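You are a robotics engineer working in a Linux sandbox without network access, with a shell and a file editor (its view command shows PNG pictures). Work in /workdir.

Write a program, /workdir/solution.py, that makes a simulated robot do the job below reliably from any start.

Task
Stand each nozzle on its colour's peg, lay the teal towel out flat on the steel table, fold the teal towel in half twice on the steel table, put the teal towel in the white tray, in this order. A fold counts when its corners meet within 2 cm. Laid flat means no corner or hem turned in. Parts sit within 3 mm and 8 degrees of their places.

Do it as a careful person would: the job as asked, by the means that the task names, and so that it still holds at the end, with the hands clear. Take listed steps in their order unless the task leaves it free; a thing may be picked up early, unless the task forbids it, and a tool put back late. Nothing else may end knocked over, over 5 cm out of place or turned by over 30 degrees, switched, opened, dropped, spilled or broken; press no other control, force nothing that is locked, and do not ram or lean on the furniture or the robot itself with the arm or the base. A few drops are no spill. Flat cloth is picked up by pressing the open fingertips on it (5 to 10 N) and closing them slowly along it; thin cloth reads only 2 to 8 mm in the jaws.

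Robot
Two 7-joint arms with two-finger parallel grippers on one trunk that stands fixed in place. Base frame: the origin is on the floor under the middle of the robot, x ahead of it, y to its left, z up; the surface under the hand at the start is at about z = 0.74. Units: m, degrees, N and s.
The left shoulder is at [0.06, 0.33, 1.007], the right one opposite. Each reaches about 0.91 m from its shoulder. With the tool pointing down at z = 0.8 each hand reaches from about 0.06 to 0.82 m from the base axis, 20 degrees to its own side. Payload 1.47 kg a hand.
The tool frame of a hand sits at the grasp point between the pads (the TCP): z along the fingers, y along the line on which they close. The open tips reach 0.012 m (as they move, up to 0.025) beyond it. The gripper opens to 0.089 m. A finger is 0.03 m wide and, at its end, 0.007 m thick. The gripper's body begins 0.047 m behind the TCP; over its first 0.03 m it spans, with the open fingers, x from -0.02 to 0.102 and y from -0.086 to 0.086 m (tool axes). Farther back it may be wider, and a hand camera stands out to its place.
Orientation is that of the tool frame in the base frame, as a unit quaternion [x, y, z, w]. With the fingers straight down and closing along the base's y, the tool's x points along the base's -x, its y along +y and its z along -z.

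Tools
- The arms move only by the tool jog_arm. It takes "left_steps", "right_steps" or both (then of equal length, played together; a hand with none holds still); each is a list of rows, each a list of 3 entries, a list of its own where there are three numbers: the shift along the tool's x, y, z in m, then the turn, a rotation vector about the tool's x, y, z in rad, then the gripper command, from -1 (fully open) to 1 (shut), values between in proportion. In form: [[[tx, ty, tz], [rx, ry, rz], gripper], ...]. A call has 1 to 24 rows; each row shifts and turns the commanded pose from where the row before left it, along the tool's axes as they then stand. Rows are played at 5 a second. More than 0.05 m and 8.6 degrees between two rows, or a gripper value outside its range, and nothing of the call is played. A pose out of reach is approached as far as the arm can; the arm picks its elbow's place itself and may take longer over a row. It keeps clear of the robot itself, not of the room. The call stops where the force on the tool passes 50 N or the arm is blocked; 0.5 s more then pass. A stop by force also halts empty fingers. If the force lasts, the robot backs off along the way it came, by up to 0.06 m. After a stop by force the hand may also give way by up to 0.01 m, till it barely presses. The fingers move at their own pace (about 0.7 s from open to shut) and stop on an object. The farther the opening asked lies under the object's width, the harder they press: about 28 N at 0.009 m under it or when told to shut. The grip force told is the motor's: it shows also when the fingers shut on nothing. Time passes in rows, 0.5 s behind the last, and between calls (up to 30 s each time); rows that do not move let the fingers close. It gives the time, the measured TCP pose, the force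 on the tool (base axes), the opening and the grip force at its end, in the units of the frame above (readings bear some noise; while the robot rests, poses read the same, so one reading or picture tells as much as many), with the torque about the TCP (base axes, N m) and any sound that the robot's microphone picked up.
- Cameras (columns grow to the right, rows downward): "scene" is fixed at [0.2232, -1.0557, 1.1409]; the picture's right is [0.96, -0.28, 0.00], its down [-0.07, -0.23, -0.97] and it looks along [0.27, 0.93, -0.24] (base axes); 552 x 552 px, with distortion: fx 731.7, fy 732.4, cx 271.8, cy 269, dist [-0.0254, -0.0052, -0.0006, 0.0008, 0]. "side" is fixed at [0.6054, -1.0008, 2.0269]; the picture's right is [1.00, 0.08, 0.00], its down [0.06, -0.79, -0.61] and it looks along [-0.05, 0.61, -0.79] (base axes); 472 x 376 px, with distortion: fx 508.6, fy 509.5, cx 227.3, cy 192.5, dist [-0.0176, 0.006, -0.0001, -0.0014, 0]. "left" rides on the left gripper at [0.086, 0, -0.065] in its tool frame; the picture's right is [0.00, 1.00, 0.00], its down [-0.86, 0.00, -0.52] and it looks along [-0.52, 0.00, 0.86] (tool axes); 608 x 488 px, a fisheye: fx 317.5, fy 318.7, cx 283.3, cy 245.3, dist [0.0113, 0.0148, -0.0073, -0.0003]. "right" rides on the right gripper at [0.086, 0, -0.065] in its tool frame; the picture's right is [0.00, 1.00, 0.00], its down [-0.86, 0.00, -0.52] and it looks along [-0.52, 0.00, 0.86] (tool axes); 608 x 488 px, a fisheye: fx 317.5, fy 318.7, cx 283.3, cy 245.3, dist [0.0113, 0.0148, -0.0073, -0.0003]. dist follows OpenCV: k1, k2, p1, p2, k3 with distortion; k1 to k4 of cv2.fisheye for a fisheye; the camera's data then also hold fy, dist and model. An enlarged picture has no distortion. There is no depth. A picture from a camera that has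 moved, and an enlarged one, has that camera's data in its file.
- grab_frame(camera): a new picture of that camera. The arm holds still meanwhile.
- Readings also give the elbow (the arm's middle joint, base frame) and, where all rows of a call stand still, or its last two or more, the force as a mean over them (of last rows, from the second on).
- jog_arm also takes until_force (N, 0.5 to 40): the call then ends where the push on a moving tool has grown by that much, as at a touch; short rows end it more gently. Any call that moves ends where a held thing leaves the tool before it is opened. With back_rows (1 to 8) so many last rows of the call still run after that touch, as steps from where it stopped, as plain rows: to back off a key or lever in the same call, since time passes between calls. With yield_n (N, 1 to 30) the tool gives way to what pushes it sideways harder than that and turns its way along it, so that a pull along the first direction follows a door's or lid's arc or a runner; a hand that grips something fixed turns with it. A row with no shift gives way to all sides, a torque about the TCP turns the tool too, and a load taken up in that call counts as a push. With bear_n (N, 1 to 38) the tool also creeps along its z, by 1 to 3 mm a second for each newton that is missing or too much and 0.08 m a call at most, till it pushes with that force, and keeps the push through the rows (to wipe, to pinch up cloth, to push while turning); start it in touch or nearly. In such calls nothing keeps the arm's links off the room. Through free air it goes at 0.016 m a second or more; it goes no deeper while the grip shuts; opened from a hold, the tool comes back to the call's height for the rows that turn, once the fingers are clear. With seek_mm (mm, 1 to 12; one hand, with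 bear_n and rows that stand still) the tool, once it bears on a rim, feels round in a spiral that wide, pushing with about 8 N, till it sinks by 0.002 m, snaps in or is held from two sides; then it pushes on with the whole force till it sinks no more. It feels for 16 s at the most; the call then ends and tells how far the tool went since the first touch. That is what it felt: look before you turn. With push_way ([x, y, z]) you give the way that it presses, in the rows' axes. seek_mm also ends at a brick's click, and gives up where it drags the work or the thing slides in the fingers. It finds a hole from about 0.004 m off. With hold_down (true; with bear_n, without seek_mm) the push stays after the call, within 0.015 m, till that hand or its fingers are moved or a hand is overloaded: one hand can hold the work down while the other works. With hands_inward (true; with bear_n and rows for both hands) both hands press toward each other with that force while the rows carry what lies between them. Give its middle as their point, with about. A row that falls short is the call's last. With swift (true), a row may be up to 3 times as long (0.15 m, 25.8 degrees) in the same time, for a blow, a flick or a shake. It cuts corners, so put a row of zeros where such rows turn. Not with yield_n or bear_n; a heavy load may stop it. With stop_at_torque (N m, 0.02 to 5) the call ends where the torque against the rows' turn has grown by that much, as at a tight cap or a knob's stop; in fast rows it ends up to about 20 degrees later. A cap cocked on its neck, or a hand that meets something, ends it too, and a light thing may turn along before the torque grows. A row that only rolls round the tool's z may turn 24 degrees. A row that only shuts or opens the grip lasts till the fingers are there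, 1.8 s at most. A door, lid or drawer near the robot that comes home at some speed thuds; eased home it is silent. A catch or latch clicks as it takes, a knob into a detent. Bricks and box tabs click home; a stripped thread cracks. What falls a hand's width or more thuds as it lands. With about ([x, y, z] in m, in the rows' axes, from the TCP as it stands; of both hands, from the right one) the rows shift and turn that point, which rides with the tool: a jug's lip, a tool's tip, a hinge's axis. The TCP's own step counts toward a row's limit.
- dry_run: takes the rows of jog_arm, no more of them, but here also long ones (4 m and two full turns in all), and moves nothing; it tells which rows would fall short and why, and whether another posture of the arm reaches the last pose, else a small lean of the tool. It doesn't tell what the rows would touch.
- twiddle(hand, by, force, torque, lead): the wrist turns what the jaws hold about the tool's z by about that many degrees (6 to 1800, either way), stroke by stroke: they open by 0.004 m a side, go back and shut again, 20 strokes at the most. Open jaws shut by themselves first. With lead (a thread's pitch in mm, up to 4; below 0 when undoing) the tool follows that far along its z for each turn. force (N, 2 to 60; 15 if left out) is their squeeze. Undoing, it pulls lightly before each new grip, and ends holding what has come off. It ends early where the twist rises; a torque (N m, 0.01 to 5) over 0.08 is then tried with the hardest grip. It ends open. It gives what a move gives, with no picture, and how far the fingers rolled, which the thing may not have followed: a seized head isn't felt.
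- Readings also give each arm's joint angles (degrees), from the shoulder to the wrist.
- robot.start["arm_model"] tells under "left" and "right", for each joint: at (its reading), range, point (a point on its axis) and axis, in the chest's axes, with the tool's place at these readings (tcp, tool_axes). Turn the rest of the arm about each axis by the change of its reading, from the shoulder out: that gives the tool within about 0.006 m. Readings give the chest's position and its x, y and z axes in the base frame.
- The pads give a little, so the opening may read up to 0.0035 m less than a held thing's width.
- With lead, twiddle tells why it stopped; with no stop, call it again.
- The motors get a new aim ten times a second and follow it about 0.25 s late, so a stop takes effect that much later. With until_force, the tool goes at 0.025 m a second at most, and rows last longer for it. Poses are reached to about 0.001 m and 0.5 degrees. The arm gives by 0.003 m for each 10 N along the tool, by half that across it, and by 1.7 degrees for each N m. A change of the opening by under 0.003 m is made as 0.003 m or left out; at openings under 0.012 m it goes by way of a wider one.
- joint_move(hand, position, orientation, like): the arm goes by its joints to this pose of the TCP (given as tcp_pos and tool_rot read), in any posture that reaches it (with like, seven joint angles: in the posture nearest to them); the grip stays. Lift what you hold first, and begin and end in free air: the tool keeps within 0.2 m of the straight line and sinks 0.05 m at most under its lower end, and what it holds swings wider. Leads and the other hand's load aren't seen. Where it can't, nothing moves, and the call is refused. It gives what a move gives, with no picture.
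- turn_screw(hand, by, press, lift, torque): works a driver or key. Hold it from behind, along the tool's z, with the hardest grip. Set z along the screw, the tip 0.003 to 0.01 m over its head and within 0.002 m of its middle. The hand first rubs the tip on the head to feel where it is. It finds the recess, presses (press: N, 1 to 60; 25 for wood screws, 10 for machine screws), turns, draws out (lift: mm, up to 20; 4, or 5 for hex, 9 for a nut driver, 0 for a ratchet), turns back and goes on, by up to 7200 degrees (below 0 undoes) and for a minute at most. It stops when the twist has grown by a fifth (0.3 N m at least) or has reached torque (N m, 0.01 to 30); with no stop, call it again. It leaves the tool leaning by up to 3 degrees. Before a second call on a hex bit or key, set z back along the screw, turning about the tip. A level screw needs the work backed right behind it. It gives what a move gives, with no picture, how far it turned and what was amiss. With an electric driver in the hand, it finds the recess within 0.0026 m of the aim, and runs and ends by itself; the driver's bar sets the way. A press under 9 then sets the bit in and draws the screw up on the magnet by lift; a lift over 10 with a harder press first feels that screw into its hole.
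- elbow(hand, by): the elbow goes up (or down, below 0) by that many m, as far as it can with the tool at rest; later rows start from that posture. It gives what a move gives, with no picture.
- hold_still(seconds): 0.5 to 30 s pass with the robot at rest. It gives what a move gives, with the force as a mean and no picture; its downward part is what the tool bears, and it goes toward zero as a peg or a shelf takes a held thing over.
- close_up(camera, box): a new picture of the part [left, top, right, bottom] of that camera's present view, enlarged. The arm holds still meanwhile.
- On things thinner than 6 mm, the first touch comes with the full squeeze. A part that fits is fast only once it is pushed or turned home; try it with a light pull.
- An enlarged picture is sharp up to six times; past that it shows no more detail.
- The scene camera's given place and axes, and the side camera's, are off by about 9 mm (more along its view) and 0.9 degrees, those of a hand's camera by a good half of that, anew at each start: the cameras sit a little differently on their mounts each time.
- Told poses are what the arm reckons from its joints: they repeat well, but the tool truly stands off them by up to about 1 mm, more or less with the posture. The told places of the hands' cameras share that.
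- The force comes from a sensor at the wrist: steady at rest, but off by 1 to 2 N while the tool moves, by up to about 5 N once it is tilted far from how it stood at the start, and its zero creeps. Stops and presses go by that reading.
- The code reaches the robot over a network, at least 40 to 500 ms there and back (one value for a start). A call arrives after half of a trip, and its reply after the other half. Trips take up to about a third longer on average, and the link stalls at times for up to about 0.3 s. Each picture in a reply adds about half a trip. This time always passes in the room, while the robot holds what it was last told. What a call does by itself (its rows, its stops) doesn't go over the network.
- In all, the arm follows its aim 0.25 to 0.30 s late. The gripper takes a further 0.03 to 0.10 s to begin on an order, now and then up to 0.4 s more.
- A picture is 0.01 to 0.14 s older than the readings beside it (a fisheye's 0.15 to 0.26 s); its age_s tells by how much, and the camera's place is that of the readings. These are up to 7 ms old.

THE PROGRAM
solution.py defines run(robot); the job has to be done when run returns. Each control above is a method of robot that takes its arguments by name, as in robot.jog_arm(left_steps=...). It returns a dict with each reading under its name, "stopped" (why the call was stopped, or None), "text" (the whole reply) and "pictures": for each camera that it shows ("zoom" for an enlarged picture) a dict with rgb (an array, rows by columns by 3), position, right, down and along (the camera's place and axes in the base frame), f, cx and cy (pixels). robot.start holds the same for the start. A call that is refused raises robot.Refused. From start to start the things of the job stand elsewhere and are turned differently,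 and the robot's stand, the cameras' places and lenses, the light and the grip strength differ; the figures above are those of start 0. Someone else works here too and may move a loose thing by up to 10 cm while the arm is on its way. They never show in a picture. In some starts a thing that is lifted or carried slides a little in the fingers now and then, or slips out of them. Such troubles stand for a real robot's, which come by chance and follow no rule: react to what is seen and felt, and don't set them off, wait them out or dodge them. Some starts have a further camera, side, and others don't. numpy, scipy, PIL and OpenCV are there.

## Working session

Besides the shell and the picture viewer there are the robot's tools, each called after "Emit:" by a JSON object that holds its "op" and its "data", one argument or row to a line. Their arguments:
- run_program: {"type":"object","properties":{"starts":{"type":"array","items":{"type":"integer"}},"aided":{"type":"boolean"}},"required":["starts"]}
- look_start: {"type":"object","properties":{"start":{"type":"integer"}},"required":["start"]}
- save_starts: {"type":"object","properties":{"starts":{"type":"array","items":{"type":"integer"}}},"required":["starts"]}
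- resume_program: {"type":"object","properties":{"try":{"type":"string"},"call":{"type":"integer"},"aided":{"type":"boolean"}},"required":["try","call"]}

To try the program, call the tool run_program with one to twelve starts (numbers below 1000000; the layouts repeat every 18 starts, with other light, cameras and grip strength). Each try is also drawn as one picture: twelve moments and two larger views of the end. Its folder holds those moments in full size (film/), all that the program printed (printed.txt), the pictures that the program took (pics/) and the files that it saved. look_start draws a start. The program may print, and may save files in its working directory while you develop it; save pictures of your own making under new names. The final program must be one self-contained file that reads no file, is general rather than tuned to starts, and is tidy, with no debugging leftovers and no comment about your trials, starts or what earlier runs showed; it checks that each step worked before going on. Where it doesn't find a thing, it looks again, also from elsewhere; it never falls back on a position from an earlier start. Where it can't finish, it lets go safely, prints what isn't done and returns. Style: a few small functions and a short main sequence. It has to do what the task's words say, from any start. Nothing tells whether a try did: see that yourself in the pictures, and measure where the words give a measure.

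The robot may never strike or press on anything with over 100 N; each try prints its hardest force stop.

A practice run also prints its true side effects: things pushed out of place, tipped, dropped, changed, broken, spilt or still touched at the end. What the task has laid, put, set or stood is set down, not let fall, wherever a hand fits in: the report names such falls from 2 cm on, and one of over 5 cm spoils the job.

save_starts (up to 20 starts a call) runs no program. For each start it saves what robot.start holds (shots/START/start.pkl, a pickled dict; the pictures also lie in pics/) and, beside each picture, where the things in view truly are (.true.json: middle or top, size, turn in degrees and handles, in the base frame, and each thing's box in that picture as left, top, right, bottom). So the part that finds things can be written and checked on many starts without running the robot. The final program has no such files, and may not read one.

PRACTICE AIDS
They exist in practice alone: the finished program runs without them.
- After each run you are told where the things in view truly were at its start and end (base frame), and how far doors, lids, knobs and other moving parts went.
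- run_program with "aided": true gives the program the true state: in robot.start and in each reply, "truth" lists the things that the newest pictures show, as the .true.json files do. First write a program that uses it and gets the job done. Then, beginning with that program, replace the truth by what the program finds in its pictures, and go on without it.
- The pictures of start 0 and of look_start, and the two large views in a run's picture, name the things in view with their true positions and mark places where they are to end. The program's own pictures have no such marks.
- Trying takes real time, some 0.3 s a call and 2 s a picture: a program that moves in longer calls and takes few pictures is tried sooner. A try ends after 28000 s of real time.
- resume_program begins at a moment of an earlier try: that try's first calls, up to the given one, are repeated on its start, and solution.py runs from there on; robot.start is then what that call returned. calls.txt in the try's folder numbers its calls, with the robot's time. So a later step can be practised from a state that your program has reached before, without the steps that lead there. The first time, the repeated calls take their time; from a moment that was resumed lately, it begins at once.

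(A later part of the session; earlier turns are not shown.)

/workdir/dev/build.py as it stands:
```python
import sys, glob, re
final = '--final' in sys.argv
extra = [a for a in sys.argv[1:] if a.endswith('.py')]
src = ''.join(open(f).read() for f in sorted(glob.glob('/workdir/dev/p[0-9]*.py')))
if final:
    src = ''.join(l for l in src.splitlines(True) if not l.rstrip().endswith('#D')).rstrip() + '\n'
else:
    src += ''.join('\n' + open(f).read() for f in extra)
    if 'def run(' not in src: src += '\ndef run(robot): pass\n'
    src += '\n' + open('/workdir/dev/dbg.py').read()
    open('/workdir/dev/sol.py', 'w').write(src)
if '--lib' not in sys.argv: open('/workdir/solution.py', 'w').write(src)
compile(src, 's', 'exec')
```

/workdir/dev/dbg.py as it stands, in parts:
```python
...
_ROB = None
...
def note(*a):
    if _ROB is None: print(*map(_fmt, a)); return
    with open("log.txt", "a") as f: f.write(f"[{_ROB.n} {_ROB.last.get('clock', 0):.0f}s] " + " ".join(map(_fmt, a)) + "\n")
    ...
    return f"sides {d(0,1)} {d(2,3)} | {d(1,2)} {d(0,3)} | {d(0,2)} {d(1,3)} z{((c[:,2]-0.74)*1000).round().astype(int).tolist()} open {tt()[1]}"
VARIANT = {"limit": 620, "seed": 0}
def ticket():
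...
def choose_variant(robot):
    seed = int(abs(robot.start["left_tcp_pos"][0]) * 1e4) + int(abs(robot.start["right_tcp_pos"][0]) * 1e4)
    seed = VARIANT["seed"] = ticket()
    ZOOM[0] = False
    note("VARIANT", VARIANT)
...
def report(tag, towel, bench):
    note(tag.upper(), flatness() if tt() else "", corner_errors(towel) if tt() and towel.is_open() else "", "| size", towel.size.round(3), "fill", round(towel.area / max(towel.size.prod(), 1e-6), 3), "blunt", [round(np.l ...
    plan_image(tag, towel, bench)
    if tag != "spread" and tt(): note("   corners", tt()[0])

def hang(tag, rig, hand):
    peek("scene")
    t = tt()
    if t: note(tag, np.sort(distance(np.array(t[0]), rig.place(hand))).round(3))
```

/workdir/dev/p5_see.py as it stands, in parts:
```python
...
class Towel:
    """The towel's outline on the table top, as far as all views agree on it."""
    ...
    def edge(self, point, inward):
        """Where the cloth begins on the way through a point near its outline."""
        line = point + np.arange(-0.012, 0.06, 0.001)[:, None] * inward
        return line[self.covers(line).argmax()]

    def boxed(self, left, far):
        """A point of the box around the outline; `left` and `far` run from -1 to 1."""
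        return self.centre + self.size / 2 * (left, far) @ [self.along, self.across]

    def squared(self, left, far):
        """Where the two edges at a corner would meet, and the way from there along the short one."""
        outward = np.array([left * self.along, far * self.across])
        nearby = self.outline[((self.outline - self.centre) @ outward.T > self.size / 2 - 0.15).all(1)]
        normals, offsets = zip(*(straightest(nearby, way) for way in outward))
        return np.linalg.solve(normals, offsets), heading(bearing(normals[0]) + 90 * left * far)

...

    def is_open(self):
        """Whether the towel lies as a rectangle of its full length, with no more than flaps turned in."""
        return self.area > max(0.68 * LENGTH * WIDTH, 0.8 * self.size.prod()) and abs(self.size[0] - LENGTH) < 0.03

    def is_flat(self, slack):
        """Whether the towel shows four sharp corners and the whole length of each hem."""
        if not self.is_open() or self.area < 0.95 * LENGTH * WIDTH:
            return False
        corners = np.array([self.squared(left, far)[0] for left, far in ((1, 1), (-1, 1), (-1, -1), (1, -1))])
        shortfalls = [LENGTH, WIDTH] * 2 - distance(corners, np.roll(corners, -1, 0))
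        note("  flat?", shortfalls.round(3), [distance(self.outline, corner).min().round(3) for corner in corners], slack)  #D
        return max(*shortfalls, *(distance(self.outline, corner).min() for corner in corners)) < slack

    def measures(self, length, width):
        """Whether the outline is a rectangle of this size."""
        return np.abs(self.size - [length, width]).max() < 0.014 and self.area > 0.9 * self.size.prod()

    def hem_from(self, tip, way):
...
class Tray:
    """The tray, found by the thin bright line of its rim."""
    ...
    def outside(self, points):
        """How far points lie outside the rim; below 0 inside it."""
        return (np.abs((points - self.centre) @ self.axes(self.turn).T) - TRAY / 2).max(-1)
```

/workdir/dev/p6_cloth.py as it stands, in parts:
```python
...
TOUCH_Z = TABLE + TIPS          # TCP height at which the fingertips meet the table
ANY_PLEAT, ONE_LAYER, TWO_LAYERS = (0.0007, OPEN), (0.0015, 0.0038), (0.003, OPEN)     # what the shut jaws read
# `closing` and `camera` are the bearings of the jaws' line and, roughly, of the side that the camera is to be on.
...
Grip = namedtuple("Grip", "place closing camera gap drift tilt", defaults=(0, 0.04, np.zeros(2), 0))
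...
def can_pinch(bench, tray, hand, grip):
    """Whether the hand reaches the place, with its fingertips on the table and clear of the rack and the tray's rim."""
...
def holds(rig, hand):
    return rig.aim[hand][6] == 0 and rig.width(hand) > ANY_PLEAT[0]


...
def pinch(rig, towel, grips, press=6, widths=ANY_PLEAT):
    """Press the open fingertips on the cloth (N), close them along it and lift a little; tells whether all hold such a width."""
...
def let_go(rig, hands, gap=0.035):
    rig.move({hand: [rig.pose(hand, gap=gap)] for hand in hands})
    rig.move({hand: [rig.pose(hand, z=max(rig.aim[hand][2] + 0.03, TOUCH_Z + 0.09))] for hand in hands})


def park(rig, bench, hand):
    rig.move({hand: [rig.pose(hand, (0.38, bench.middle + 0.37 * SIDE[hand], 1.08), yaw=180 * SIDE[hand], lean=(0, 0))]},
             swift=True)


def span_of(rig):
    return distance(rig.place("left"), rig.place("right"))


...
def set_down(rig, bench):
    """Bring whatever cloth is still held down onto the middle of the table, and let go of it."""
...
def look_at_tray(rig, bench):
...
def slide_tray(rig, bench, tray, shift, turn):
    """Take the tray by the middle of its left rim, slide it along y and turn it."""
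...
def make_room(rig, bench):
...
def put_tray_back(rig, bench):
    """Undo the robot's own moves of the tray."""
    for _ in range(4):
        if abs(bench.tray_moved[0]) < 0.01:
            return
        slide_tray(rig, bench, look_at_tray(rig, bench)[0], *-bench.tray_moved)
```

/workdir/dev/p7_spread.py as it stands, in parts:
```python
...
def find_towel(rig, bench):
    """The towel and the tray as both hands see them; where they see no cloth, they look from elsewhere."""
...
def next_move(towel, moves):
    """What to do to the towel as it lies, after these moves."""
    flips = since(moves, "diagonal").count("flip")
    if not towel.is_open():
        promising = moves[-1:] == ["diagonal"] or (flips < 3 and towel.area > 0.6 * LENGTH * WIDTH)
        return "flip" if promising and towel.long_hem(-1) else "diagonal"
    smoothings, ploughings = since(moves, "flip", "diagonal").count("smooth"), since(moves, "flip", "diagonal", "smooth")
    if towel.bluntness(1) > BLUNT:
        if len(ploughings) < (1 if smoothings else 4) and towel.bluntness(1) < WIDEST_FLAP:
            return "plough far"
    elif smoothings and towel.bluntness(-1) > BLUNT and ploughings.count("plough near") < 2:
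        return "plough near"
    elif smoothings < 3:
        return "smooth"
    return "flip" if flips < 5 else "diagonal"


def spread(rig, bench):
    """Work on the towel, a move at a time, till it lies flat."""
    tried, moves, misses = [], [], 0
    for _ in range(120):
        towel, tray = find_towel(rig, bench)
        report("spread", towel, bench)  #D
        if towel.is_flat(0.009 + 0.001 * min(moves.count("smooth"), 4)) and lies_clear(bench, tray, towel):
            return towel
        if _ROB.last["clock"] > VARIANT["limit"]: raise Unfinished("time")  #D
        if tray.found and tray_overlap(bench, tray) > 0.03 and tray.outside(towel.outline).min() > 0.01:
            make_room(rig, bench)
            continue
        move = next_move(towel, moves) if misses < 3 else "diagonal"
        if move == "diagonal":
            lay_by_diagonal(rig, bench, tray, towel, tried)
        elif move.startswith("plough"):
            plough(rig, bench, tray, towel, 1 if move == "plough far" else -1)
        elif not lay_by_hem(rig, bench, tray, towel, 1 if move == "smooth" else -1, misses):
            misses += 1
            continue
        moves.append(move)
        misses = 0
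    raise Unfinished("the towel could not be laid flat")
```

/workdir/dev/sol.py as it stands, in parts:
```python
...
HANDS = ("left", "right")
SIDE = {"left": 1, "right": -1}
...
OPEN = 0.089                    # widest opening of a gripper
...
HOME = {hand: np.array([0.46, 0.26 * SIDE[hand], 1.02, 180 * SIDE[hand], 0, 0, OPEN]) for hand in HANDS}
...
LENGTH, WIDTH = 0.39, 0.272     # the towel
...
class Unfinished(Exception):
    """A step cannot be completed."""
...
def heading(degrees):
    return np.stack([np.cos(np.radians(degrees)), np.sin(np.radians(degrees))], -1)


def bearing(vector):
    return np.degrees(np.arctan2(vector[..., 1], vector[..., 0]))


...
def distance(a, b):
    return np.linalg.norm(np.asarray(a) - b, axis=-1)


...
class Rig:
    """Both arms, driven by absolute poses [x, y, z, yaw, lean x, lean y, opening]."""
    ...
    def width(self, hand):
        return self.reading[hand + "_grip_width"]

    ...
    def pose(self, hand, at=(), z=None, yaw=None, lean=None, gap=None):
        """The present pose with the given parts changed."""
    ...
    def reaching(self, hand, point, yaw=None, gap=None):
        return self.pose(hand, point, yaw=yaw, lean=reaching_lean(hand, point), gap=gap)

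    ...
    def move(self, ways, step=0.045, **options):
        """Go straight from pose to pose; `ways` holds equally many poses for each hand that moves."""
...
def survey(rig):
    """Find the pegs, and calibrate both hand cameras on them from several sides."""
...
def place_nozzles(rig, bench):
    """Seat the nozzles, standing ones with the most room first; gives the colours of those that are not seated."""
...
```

```bash
cd /workdir/dev; cat p4*.py
```

```text
# ---------------------------------------------------------------- nozzles

UP = np.array([0.0, 0.0, 1.0])
GRIP_Z = TABLE + 0.042          # TCP height at which the fingertips hold a standing nozzle's body
LYING_Z = TABLE + TIPS + 0.003  # and that for one that has fallen over
NOZZLE_GAP = 0.046
ELBOW_IN = (15, 12, -12, 130, 5, 40, 5)     # joint angles of the left arm, well away from the wall
Sighting = namedtuple("Sighting", "place misfit outline")       # the misfit is that of a standing nozzle


def body_misfit(view, outline, middle, axis):
    """How far (pixels) a patch's hull lies from that of a nozzle's body, leaving out the end behind its neck."""
    across = unit(np.cross(axis, [0.3, 0.8, 0.1]))
    ring = BODY_RADIUS * heading(np.arange(0, 360, 10)) @ [across, np.cross(axis, across)]
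    ends = middle + np.outer([-0.5, 0.5], axis) * BODY_LENGTH
    rims = view.project(np.vstack([ends[0] + ring, ends[1] + ring]))
    foot, neck = view.project(ends)
    ways = heading(bearing(neck - foot) + np.linspace(70, 290, 23)).T
    return (outline @ ways).max(0) + 0.3 - (rims @ ways).max(0)


def fit_standing(view, outline, base=TABLE):
    z = base + BODY_MIDDLE
    fit = least_squares(lambda p: body_misfit(view, outline, np.r_[p, z], UP), view.on_plane(outline.mean(0), z),
                        loss="soft_l1", f_scale=0.7, diff_step=1e-4)
    scale = distance(view.origin, np.r_[fit.x, z]) / view.focal[0]
    return fit.x, np.sqrt(np.mean(fit.fun ** 2)) * scale


def rod(place, radius, low, high):
    return [(*(place + radius * way), z) for way in heading(np.arange(0, 360, 15)) for z in (low, high)]


def find_nozzle(view, bench, colour):
    """The nozzle of this colour where it is loose on the table; None if it is not seen there."""
    peg = bench.pegs[colour]
    without = rod(peg, DISC_RADIUS + 0.003, DISC_Z - 0.003, DISC_Z), rod(peg, 0.007, DISC_Z, DISC_Z + PEG_HEIGHT + 0.002)
    seen = [Sighting(*fit_standing(view, outline), outline)
            for place, outline in view.blobs(colour, TABLE + BODY_MIDDLE, 1.2e-4, without)
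            if bench.front - 0.02 < place[0] < bench.front + 0.55 and bench.middle - 0.3 < place[1] < bench.wall + 0.01]
    note("   find", colour, [s[:2] for s in seen], (truth(colour) or {}).get("centre"))  #D
    return min((one for one in seen if one.misfit < 0.004), key=lambda one: one.misfit, default=None)


def peg_is_bare(view, bench, colour):
    disc = bench.pegs[colour] + np.arange(0.002, 0.015, 0.002)[:, None, None] * heading(np.arange(0, 360, 10))
    note("   bare", colour, view.sample(view.mask(colour), disc, DISC_Z).mean())  #D
    return view.sample(view.mask(colour), disc, DISC_Z).mean() > 0.87


def plan_grasp(bench, place, others, z=GRIP_Z, gap=NOZZLE_GAP, yaws=range(60, 271, 15), tilts=range(-32, 33, 8)):
    """The hand's (room, yaw, lean) that reaches a nozzle and keeps off its neighbours, the rack and the wall."""
    plans = []
    obstacles = [(other, 0.014) for other in others] + [(peg, 0.011 if z >= GRIP_Z else 0.02) for peg in bench.pegs.values()]
    for yaw, tilt in itertools.product(yaws, tilts):
        lean = tilt * heading(yaw)
        outline = attitude(yaw, lean).apply(HAND_OUTLINE) + (*place, z)
        room, body = bench.wall - outline[:, 1].max(), outline[4:]
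        for other, radius in obstacles:
            offset = np.abs(heading(np.array([yaw, yaw + 90])) @ (other - place)) - [0.015, gap / 2 + 0.014]
            room = min(room, np.linalg.norm(np.maximum(offset, 0)) + min(offset.max(), 0) - radius,
                       np.maximum(distance(body[:, :2], other) - 0.03, body[:, 2] - TABLE - 0.055).min())
        room -= 0.05 * (not reaches("left", (*place, z + 0.03), lean))
        plans.append((min(room, 0.015) - 1e-5 * abs(yaw - 180) - 2e-4 * abs(tilt), yaw, lean))
    return max(plans, key=lambda plan: plan[0])


def has_nozzle(rig):
    return rig.aim["left"][6] < 0.015 and 0.02 < rig.width("left") < 0.031


def shut_on_nozzle(rig):
    rig.move({"left": [rig.pose("left", gap=gap) for gap in (0.032, 0.012)]})
    note("  grip", rig.aim["left"], rig.width("left"), rig.force("left"))  #D
    return has_nozzle(rig)


def lift_nozzle(rig, place, z):
    """From the pose above it: go down around a nozzle, grip it and lift it over its neighbours."""
    rig.go("left", (*place, z + 0.035))
    rig.go("left", z=z, until_force=6)
    return (rig.place("left")[2] < z + 0.006 and shut_on_nozzle(rig)
            and rig.go("left", z=z + 0.058, step=0.03) and has_nozzle(rig))


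def release_nozzle(rig):
    rig.go("left", gap=max(0.034, min(rig.aim["left"][6], NOZZLE_GAP)))
    rig.go("left", z=max(rig.aim["left"][2], GRIP_Z + 0.07))


def clear_spot(bench, others):
    """A place beside the rack where the hand has room to lean both ways."""
    x = min(bench.rack[0] + np.array([-0.09, 0.09]), key=lambda x: abs(x - 0.52))
    spots = [np.array([x, bench.wall - off]) for off in (0.22, 0.25, 0.28, 0.31)]
    return max(spots, key=lambda spot: min([0.075, *(distance(spot, other) for other in others)]))


def bring_out(rig, bench, place, others):
    """Take a fallen nozzle out of a tight place, by whatever grip there is room for."""
    room, yaw, lean = plan_grasp(bench, place, others, LYING_Z, 0.062)
    z = LYING_Z + 0.0002 * np.linalg.norm(lean)
    note("  bring out", place, room, yaw, lean)  #D
    rig.go("left", (*(place - 0.01 * np.sin(np.radians(lean))), GRIP_Z + 0.06), yaw=yaw, lean=lean, gap=0.062, swift=True)
    rig.go("left", z=z + 0.035)
    rig.go("left", z=z, until_force=6)
    shut_on_nozzle(rig)
    peek("scene")  #D
    if rig.width("left") > 0.015 and rig.go("left", z=z + 0.058, step=0.03) and rig.go("left", clear_spot(bench, others)):
        rig.go("left", z=z + 0.02)
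        rig.go("left", z=z, until_force=3)
    rig.go("left", gap=0.062)
    rig.go("left", z=GRIP_Z + 0.07)


def stand_up(rig, bench, place, axis, others):
    """Take a fallen nozzle to a clear spot, grip it anew with the hand leaning, and swing it upright."""
    aside = 0.007                                        # a grip so far off its middle tells the foot by its width
    room, yaw, lean = max((plan_grasp(bench, place - aside * heading(yaw), others, LYING_Z, 0.04, [yaw], [0])
                           for yaw in axis % 180 + np.array([0, 180]) if 20 < yaw < 310), key=lambda plan: plan[0])
    note("  stand up", place, axis, room)  #D
    if room < -0.002:
        return bring_out(rig, bench, place, others)
    rig.go("left", (*(place - aside * heading(yaw)), GRIP_Z + 0.06), yaw=yaw, lean=lean, gap=0.04, swift=True)
    if not lift_nozzle(rig, place - aside * heading(yaw), LYING_Z):
        return
    tilts = (56, -32) if rig.width("left") > 0.025 else (-32, 56)
    x, y = clear_spot(bench, others)

    def leaning(tilt, height, gap):
        cos, sin = heading(tilt)
        return rig.pose("left", (x, y + 0.002 - TIPS * sin, TABLE + height + TIPS * cos), yaw=270, lean=(0, tilt), gap=gap)

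    if not (rig.go("left", (x, y + aside), yaw=270) and has_nozzle(rig)):
        return
    rig.ease("left", [leaning(tilt, 0.03, 0) for way in ((0, tilts[0]), tilts) for tilt in np.linspace(*way, 8)])
    rig.go("left", z=LYING_Z + 0.01)
    rig.go("left", z=LYING_Z - 0.002, until_force=3)
    rig.go("left", gap=0.036)
    rig.move({"left": [leaning(tilt, 0.002 + 0.015 * abs(heading(tilt)[1]), 0.036) for tilt in np.linspace(0, tilts[0], 8)[1:]]})
    peek("scene")  #D
    if shut_on_nozzle(rig):
        rig.move({"left": [leaning(tilt, 0.034, 0.012) for tilt in np.linspace(*tilts, 7)]})
        rig.move({"left": [leaning(tilts[1], 0.014, 0.012)]}, until_force=3)
        peek("scene")  #D
    rig.go("left", gap=0.04)
    rig.go("left", z=GRIP_Z + 0.13)
    rig.repose("left", rig.pose("left", (x, y - 0.03, 0.95), yaw=180, lean=(0, 0)), ELBOW_IN)


def pick_nozzle(rig, bench, colour, place, others):
    """Look again from just above, as it may have been moved or knocked over, and lift it; gives where it stood, or None."""
    for _ in range(4):
        _, yaw, lean = plan_grasp(bench, place, others)
        rig.go("left", (*place, GRIP_Z + 0.06), yaw=yaw, lean=lean, gap=NOZZLE_GAP, swift=True)
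        seen = find_nozzle(rig.look("left"), bench, colour)
        if seen is None:
            return None
        moved, place = distance(seen.place, place), seen.place
        if moved < 0.008:
            break
    else:
        return None
    if seen.misfit > 0.0009:
        yaw = 270 if reaches("left", (*(place - [0, 0.086]), GRIP_Z + 0.07), (0, 0)) else 200
        rig.go("left", (*(place + 0.086 * heading(yaw)), GRIP_Z + 0.07), yaw=yaw, lean=(0, 0), swift=True)   # camera over it
        view = rig.look("left")
        if (seen := find_nozzle(view, bench, colour)) is None:
            return None
        centre, size, turn = cv2.minAreaRect((view.on_plane(seen.outline, TABLE + 0.017) * 1000).astype(np.float32))
        centre, place = np.array(centre) / 1000, seen.place
        note("  above", centre, size, turn, truth(colour))  #D
        if view.sample(view.mask(colour), centre + 0.002 * heading(np.arange(0, 360, 45))[None], TABLE + 0.017).all():
            return stand_up(rig, bench, centre, turn + 90 * (size[0] < size[1]), others)
        _, yaw, lean = plan_grasp(bench, place, others)
        rig.go("left", (*place, GRIP_Z + 0.06), yaw=yaw, lean=lean, swift=True)
    return place if lift_nozzle(rig, place, GRIP_Z) else None


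def seat_nozzle(rig, place, peg):
    """Slide the nozzle, lifted from `place`, down its peg; one that will not go on is put back."""
    seated, start = GRIP_Z + DISC_Z - TABLE, rig.aim["left"][:2]
    if not (rig.go("left", start + peg - place) and has_nozzle(rig)):
        return False
    rig.go("left", z=seated + PEG_HEIGHT + 0.008)
    rig.go("left", z=seated - 0.005, until_force=5)
    if has_nozzle(rig) and rig.place("left")[2] > seated + 0.004:
        note("  caught", rig.place("left")[2] - seated)  #D
        rig.play({"left": [rig.pose("left")]}, bear_n=8, seek_mm=7)
    note("  seat", rig.place("left"), rig.place("left")[2] - seated, rig.force("left"), rig.width("left"))  #D
    if has_nozzle(rig) and rig.place("left")[2] > seated + 0.02:
        rig.move({"left": [rig.pose("left", z=GRIP_Z + 0.065), rig.pose("left", start, GRIP_Z + 0.065)]})
        rig.go("left", z=GRIP_Z - 0.005, until_force=3)
        return False
    return has_nozzle(rig)


def look_at_rack(rig, bench, shift=(0, 0)):
    pose = rig.pose("left", (*(bench.rack + shift - [0.06, 0]), 0.98), yaw=180, lean=(12, 0), gap=OPEN)
    if not rig.move({"left": [pose]}, swift=True):
        rig.repose("left", pose, ELBOW_IN)
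    return rig.look("left")


def find_loose(rig, bench, view, colours):
    """Sightings of these nozzles; for those that do not show in the view, the table is searched from elsewhere."""
    loose = {}
    for shift in (None, (0.12, -0.03), (0.08, -0.22), (-0.04, -0.12), (0.03, 0.05)):
        view = look_at_rack(rig, bench, shift) if shift else view
        loose.update({colour: seen for colour in colours - set(loose) if (seen := find_nozzle(view, bench, colour))})
        if len(loose) == len(colours):
            break
    return loose


def place_nozzles(rig, bench):
    """Seat the nozzles, standing ones with the most room first; gives the colours of those that are not seated."""
    seated, tries = set(), dict.fromkeys(COLOURS, 0)
    while True:
        view = look_at_rack(rig, bench)
        bare = {colour for colour in COLOURS if peg_is_bare(view, bench, colour)}
        seated -= bare
        loose = len(seated) < len(COLOURS) and find_loose(rig, bench, view, set(COLOURS) - seated)
        if not loose or min(tries[colour] for colour in loose) >= 12:
            return sorted(bare.union(loose or ()))
        others = {colour: [seen.place for name, seen in loose.items() if name != colour] for colour in loose}
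        colour = min(loose, key=lambda name: (tries[name] // 3 + 2 * (loose[name].misfit > 0.0011),
                                              -plan_grasp(bench, loose[name].place, others[name])[0]))
        tries[colour] += 1
        place = pick_nozzle(rig, bench, colour, loose[colour].place, others[colour])
        if place is not None and seat_nozzle(rig, place, bench.pegs[colour]):
            seated.add(colour)
        release_nozzle(rig)
```

```bash
cd /workdir/dev; cp p8_fold.py old_p8.txt; cp p9_main.py old_p9.txt; cp p7_spread.py old_p7.txt; cp p5_see.py old_p5.txt; cp p6_cloth.py old_p6.txt
cat > p8_fold.py <<'EOF'
# ---------------------------------------------------------------- folding
# A fold is made by lifting the towel at its middle, so that both halves hang. Drawn up over the table's front edge
# from there, the layers close on each other evenly. Layers that lie askew show as an outline too large or too ragged.

Shape = namedtuple("Shape", "length width slack fill")      # `fill`: the least share of its box that an outline covers
SHEET = Shape(LENGTH, WIDTH, 0.014, 0.9)
STRIP, NEAT_STRIP = Shape(0.394, 0.138, 0.014, 0.9), Shape(0.394, 0.138, 0.008, 0.935)
PACKET, NEAT_PACKET = Shape(0.21, 0.145, 0.03, 0.75), Shape(0.199, 0.14, 0.0065, 0.955)
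NEAT_IN_TRAY = NEAT_PACKET._replace(length=0.203, width=0.143)      # lying higher, it looks larger
SCOOPS = ((0.02, 0.03, 0.015, 9), (0.036, 0.05, 0.0125, 4))         # how much of the fold is taken, gap, drift, press


def draw_over_edge(rig, bench, ends, yaw, hanging, tray=None):
    """Lift a pinched fold, draw it up over the edge, lay it down at {hand: end} and let go of it."""
    turn, floor, rim = (tray.turn, 0.004, 0.02) if tray else (0, 0, 0)
    way = heading(turn)
    edges = {hand: end - way * (end[0] - bench.front) / way[0] for hand, end in ends.items()}
    stages = ((edges, 0.035, [(0.06, hanging + 0.03)]),
              (edges, 0.04, [(-0.035, hanging + 0.03), (-0.035, rim + 0.06), (0.03, rim + 0.04)]),
              (ends, 0.02, [(-0.03, rim + 0.03), (0, floor + 0.014)]))
    rig.move({hand: [rig.pose(hand, z=TOUCH_Z + hanging + 0.03)] for hand in ends}, step=0.03)
    for origins, step, stations in stages:
        if all(holds(rig, hand) for hand in ends):
            rig.move({hand: [rig.reaching(hand, (*(origin + travel * way), TOUCH_Z + height), yaw=SIDE[hand] * yaw + turn)
                             for travel, height in stations] for hand, origin in origins.items()}, step=step)
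    note("  drawn", [rig.width(hand) for hand in ends])  #D
    if not all(holds(rig, hand) for hand in ends):
        return set_down(rig, bench)
    rig.move({hand: [rig.pose(hand, gap=0.017)] for hand in ends})
    rig.move({hand: [rig.pose(hand, end + 0.022 * way, TOUCH_Z + floor + height) for height in (0.04, 0.09)]
              for hand, end in ends.items()}, step=0.025)


def fold_lengthwise(rig, bench, tray, towel, attempt):
    """Bring the long hems together; they come to lie toward the robot."""
    grips = {}
    for hand, side in SIDE.items():
        middle = np.mean([towel.edge(towel.boxed(0.75 * side, far), -far * towel.across) for far in (1, -1)], 0)
        end = towel.edge(middle + 0.125 * side * towel.size[0] * towel.along, -side * towel.along)
        options = (Grip(end - inset * side * towel.along, bearing(towel.across), 90 * side)
                   for inset in np.array([0.022, 0.04, 0.06]) + 0.008 * attempt)
        grips[hand] = next((grip for grip in options if can_pinch(bench, tray, hand, grip)), None)
    if all(grips.values()) and pinch(rig, towel, grips):
        ends = {hand: np.array([bench.front + 0.17, bench.middle + side * span_of(rig) / 2]) for hand, side in SIDE.items()}
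        draw_over_edge(rig, bench, ends, 270, WIDTH / 2)


def draw_packet(rig, bench, tray=None):
    """Lay what the right hand holds by its second fold on the table, or in the tray."""
    end = tray.centre + 0.078 * heading(tray.turn) if tray else np.array([bench.front + 0.205, bench.middle - 0.11])
    draw_over_edge(rig, bench, {"right": end}, 90, LENGTH / 2, tray)


def fold_across(rig, bench, tray, towel, attempt):
    """Bring the strip's ends together; they come to lie toward the robot."""
    middle = np.mean([towel.edge(towel.boxed(side, 0), -side * towel.along) for side in (1, -1)], 0)
    grip = Grip(middle - (0.01, 0, 0.02, 0.005, 0.015)[attempt] * towel.across, bearing(towel.along), gap=0.058)
    park(rig, bench, "left")
    if pinch(rig, towel, {"right": grip}, 8.5, TWO_LAYERS):
        draw_packet(rig, bench)


def fold_twice(rig, bench, towel):
    """Fold the flat towel, checking its outline after each fold; tells whether it has become a packet."""
    tray = Tray(towel.views[1])
    for fold, before, after in ((fold_lengthwise, SHEET, NEAT_STRIP), (fold_across, STRIP, PACKET)):
        for attempt in range(5):
            fold(rig, bench, tray, towel, attempt)
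            towel, tray = find_towel(rig, bench)
            report("fold1" if fold is fold_lengthwise else "fold2", towel, bench)  #D
            if not towel.measures(before):
                break
        if not towel.measures(after):
            return False
    return True


def find_packet(rig, bench):
    """The folded towel, the tray, and whether the one lies in the other."""
    tray, view = look_at_tray(rig, bench)
    packet = Towel([view])
    inside = tray.outside(packet.outline).max() < 0
    if inside: report("end", packet, bench)  #D
    return packet if inside else find_towel(rig, bench)[0], tray, inside


def scoop(rig, bench, tray, packet, attempt):
    """Take the packet by its fold, with one fingertip on it and one beyond it; tells whether all layers are held."""
    inward = -packet.along * np.sign(packet.along[0])
    fold = packet.edge(packet.centre - inward * packet.size[0] / 2, inward)
    depth, gap, drift, press = SCOOPS[attempt % len(SCOOPS)]
    note("scoop", depth, gap)  #D
    grip = Grip(fold + (depth - gap / 2) * inward, bearing(inward), 90, gap, drift * inward)
    park(rig, bench, "left")
    return can_pinch(bench, tray, "right", grip) and pinch(rig, packet, {"right": grip}, press, TWO_LAYERS)


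def put_in_tray(rig, bench):
    """Draw the packet over the edge till its layers lie square, then into the tray; tells whether it lies square there."""
    draws = misses = 0
    while True:
        packet, tray, inside = find_packet(rig, bench)
        if not inside and draws + misses: report("fold2", packet, bench)  #D
        neat = draws > 0 and packet.measures(NEAT_IN_TRAY if inside else NEAT_PACKET)
        if neat and inside:
            return True
        if _ROB.last["clock"] > VARIANT["limit"]: raise Unfinished("time")  #D
        if draws >= 12 + neat or misses >= 6 or not packet.measures(PACKET):
            return False
        if scoop(rig, bench, tray, packet, misses):
            draw_packet(rig, bench, tray if neat else None)
            draws, misses = draws + 1, 0
        else:
            misses += 1


EOF
cat > p9_main.py <<'EOF'
# ---------------------------------------------------------------- the job

PATIENCE = 2700                 # s on the robot's clock, after which the towel is not begun anew


def fold_into_tray(rig, bench):
    """Lay the towel flat, fold it and put it in the tray; where it comes out askew, it is spread and folded anew."""
    try:
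        make_room(rig, bench)
        while not (fold_twice(rig, bench, spread(rig, bench)) and put_in_tray(rig, bench)):
            if rig.reading["clock"] > PATIENCE:
                raise Unfinished("the towel did not stay neatly folded")
            print("The towel's layers lie askew: spreading it anew.")
    finally:
        set_down(rig, bench)
        put_tray_back(rig, bench)


def run(robot):
    choose_variant(robot)  #D
    rig = Rig(robot)
    to_do = ["nozzles on their pegs", "towel laid flat, folded twice and in the tray, with the tray in its place"]
    try:
        bench = survey(rig)
        if left_over := place_nozzles(rig, bench):
            raise Unfinished("these nozzles are not seated: " + ", ".join(left_over))
        to_do.pop(0)
        fold_into_tray(rig, bench)
        print("Done.")
    except (Unfinished, robot.Refused) as reason:
        print(f"Stopped, as {reason}. Not done: {'; '.join(to_do)}.")
    let_go(rig, HANDS)
    rig.move({hand: [HOME[hand]] for hand in HANDS}, swift=True)
EOF
python - <<'EOF'
import re
def sub(f,a,b):
    s=open(f).read(); assert s.count(a)==1,(f,a,s.count(a)); open(f,'w').write(s.replace(a,b))
sub('p5_see.py','''    def measures(self, length, width):
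        """Whether the outline is a rectangle of this size."""
        return np.abs(self.size - [length, width]).max() < 0.014 and self.area > 0.9 * self.size.prod()
''','''    def measures(self, shape):
        return np.abs(self.size - [shape.length, shape.width]).max() < shape.slack and self.area > shape.fill * self.size.prod()
''')
sub('p5_see.py','''    def is_open(self):''','''    def rounding(self, far):
        """By how much the outline cuts the corners between its own edges, at the far (1) or near (-1) hem."""
        return max(distance(self.outline, self.squared(left, far)[0]).min() for left in (1, -1))

    def is_open(self):''')
sub('p5_see.py','''        return max(*shortfalls, *(distance(self.outline, corner).min() for corner in corners)) < slack''','''        return max(*shortfalls, self.rounding(1), self.rounding(-1)) < slack''')
sub('p7_spread.py','''            return "plough far"
''','''            return "plough far"
        if not smoothings and towel.rounding(-1) > 0.02:
            return "smooth"
''')
sub('p7_spread.py','for _ in range(120):','for _ in range(70):')
sub('p6_cloth.py','(0.003, OPEN)     # what','(0.003, 0.0095)     # what')
sub('p6_cloth.py','''        slide_tray(rig, bench, look_at_tray(rig, bench)[0], *-bench.tray_moved)
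''','''        slide_tray(rig, bench, look_at_tray(rig, bench)[0], *-bench.tray_moved)
    if abs(bench.tray_moved[0]) > 0.03:
        raise Unfinished("the tray could not be put back")
''')
sub('dbg.py','"limit": 620','"limit": 1250')
EOF
tail -n 12 p6_cloth.py; python build.py --lib && python fake.py "[heap,heap,tri,tri,flat,strip,packet,packet,intray]" 40
```

```text
        slide_tray(rig, bench, tray, min(bench.middle - LENGTH / 2 - 0.037 - TRAY[1] / 2 - tray.centre[1], -0.002), -tray.turn)


def put_tray_back(rig, bench):
    """Undo the robot's own moves of the tray."""
    for _ in range(4):
        if abs(bench.tray_moved[0]) < 0.01:
            return
        slide_tray(rig, bench, look_at_tray(rig, bench)[0], *-bench.tray_moved)
    if abs(bench.tray_moved[0]) > 0.03:
        raise Unfinished("the tray could not be put back")

[0 0s] VARIANT {limit:1250 seed:1}
[4 0s] tray 0.0697 [0.614,-0.404] 0. None
[10 0s]   rim 0.0035 [0.0,0.0,0.0] [-0.0245,0.0]
[14 0s] tray 0.0697 [0.614,-0.404] 0. None
[20 0s]   rim 0.0035 [0.0,0.0,0.0] [-0.049,0.0]
[24 0s] tray 0.0696 [0.614,-0.406] 0. None
[30 0s]   rim 0.0035 [0.0,0.0,0.0] [-0.0715,0.0]
[34 0s] tray 0.0696 [0.614,-0.406] 0. None
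[40 0s]   rim 0.0035 [0.0,0.0,0.0] [-0.094,0.0]
[45 0s] SPREAD   | size [0.39,0.272] fill 1.005 blunt [4,0,3,2] flaws [11,10,6,10]
[45 0s]   flat? [0.0,0.0,-0.001,0.0] [0.002,0.002,0.001,0.002] 0.009
[51 0s]   closed [[0.0035,[0.0,0.0,0.0]],[0.0035,[0.0,0.0,0.0]]]
[56 0s]   drawn [0.0035,0.0035]
[61 0s] FOLD1   | size [0.394,0.138] fill 1.007 blunt  flaws [9,12,7,8]
[67 0s]   closed [[0.0035,[0.0,0.0,0.0]]]
[72 0s]   drawn [0.0035]
[77 0s] FOLD2   | size [0.202,0.14] fill 1.004 blunt  flaws [7,6,8,9]
[79 0s] tray 0.0697 [0.614,-0.404] 0. None
[82 0s] scoop 0.02 0.03
[83 0s]   ease right [59.0,-17.0,-45.0,123.0,-12.0,48.0,20.0] [39.0,-13.0,-26.0,123.0,-3.0,48.0,14.0] [-0.8812,-0.7998] 6 6
[89 0s]   closed [[0.0035,[0.0,0.0,0.0]]]
[94 0s]   drawn [0.0035]
[98 0s] tray 0.0697 [0.614,-0.404] 0. None
[101 0s] FOLD2   | size [0.202,0.14] fill 1.004 blunt  flaws [7,6,8,9]
[101 0s] scoop 0.02 0.03
[107 0s]   closed [[0.0035,[0.0,0.0,0.0]]]
[110 0s]   ease right [37.0,-5.0,-45.0,117.0,-4.0,67.0,-96.0] [16.0,-4.0,-24.0,117.0,-2.0,66.0,-98.0] [-1.1029,-0.9551] 9 9
[113 0s]   drawn [0.0035]
[117 0s] tray 0.0697 [0.614,-0.404] 0. None
[117 0s] END   | size [0.204,0.144] fill 1.01 blunt  flaws [6,6,6,6]
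[121 0s] tray 0.0697 [0.614,-0.404] 0. None
[126 0s]   rim 0.0035 [0.0,0.0,0.0] [-0.0,0.0]
Done.
{'left': array([  0.473,  38.039,  21.219, 140.708]), 'right': array([  0.471,  50.772,  62.468, 129.291])} reposes [3, 1] calls 131
```

```bash
cd /workdir/dev; python build.py; rm -rf /tmp/tickets
```

```text
(no output)
```

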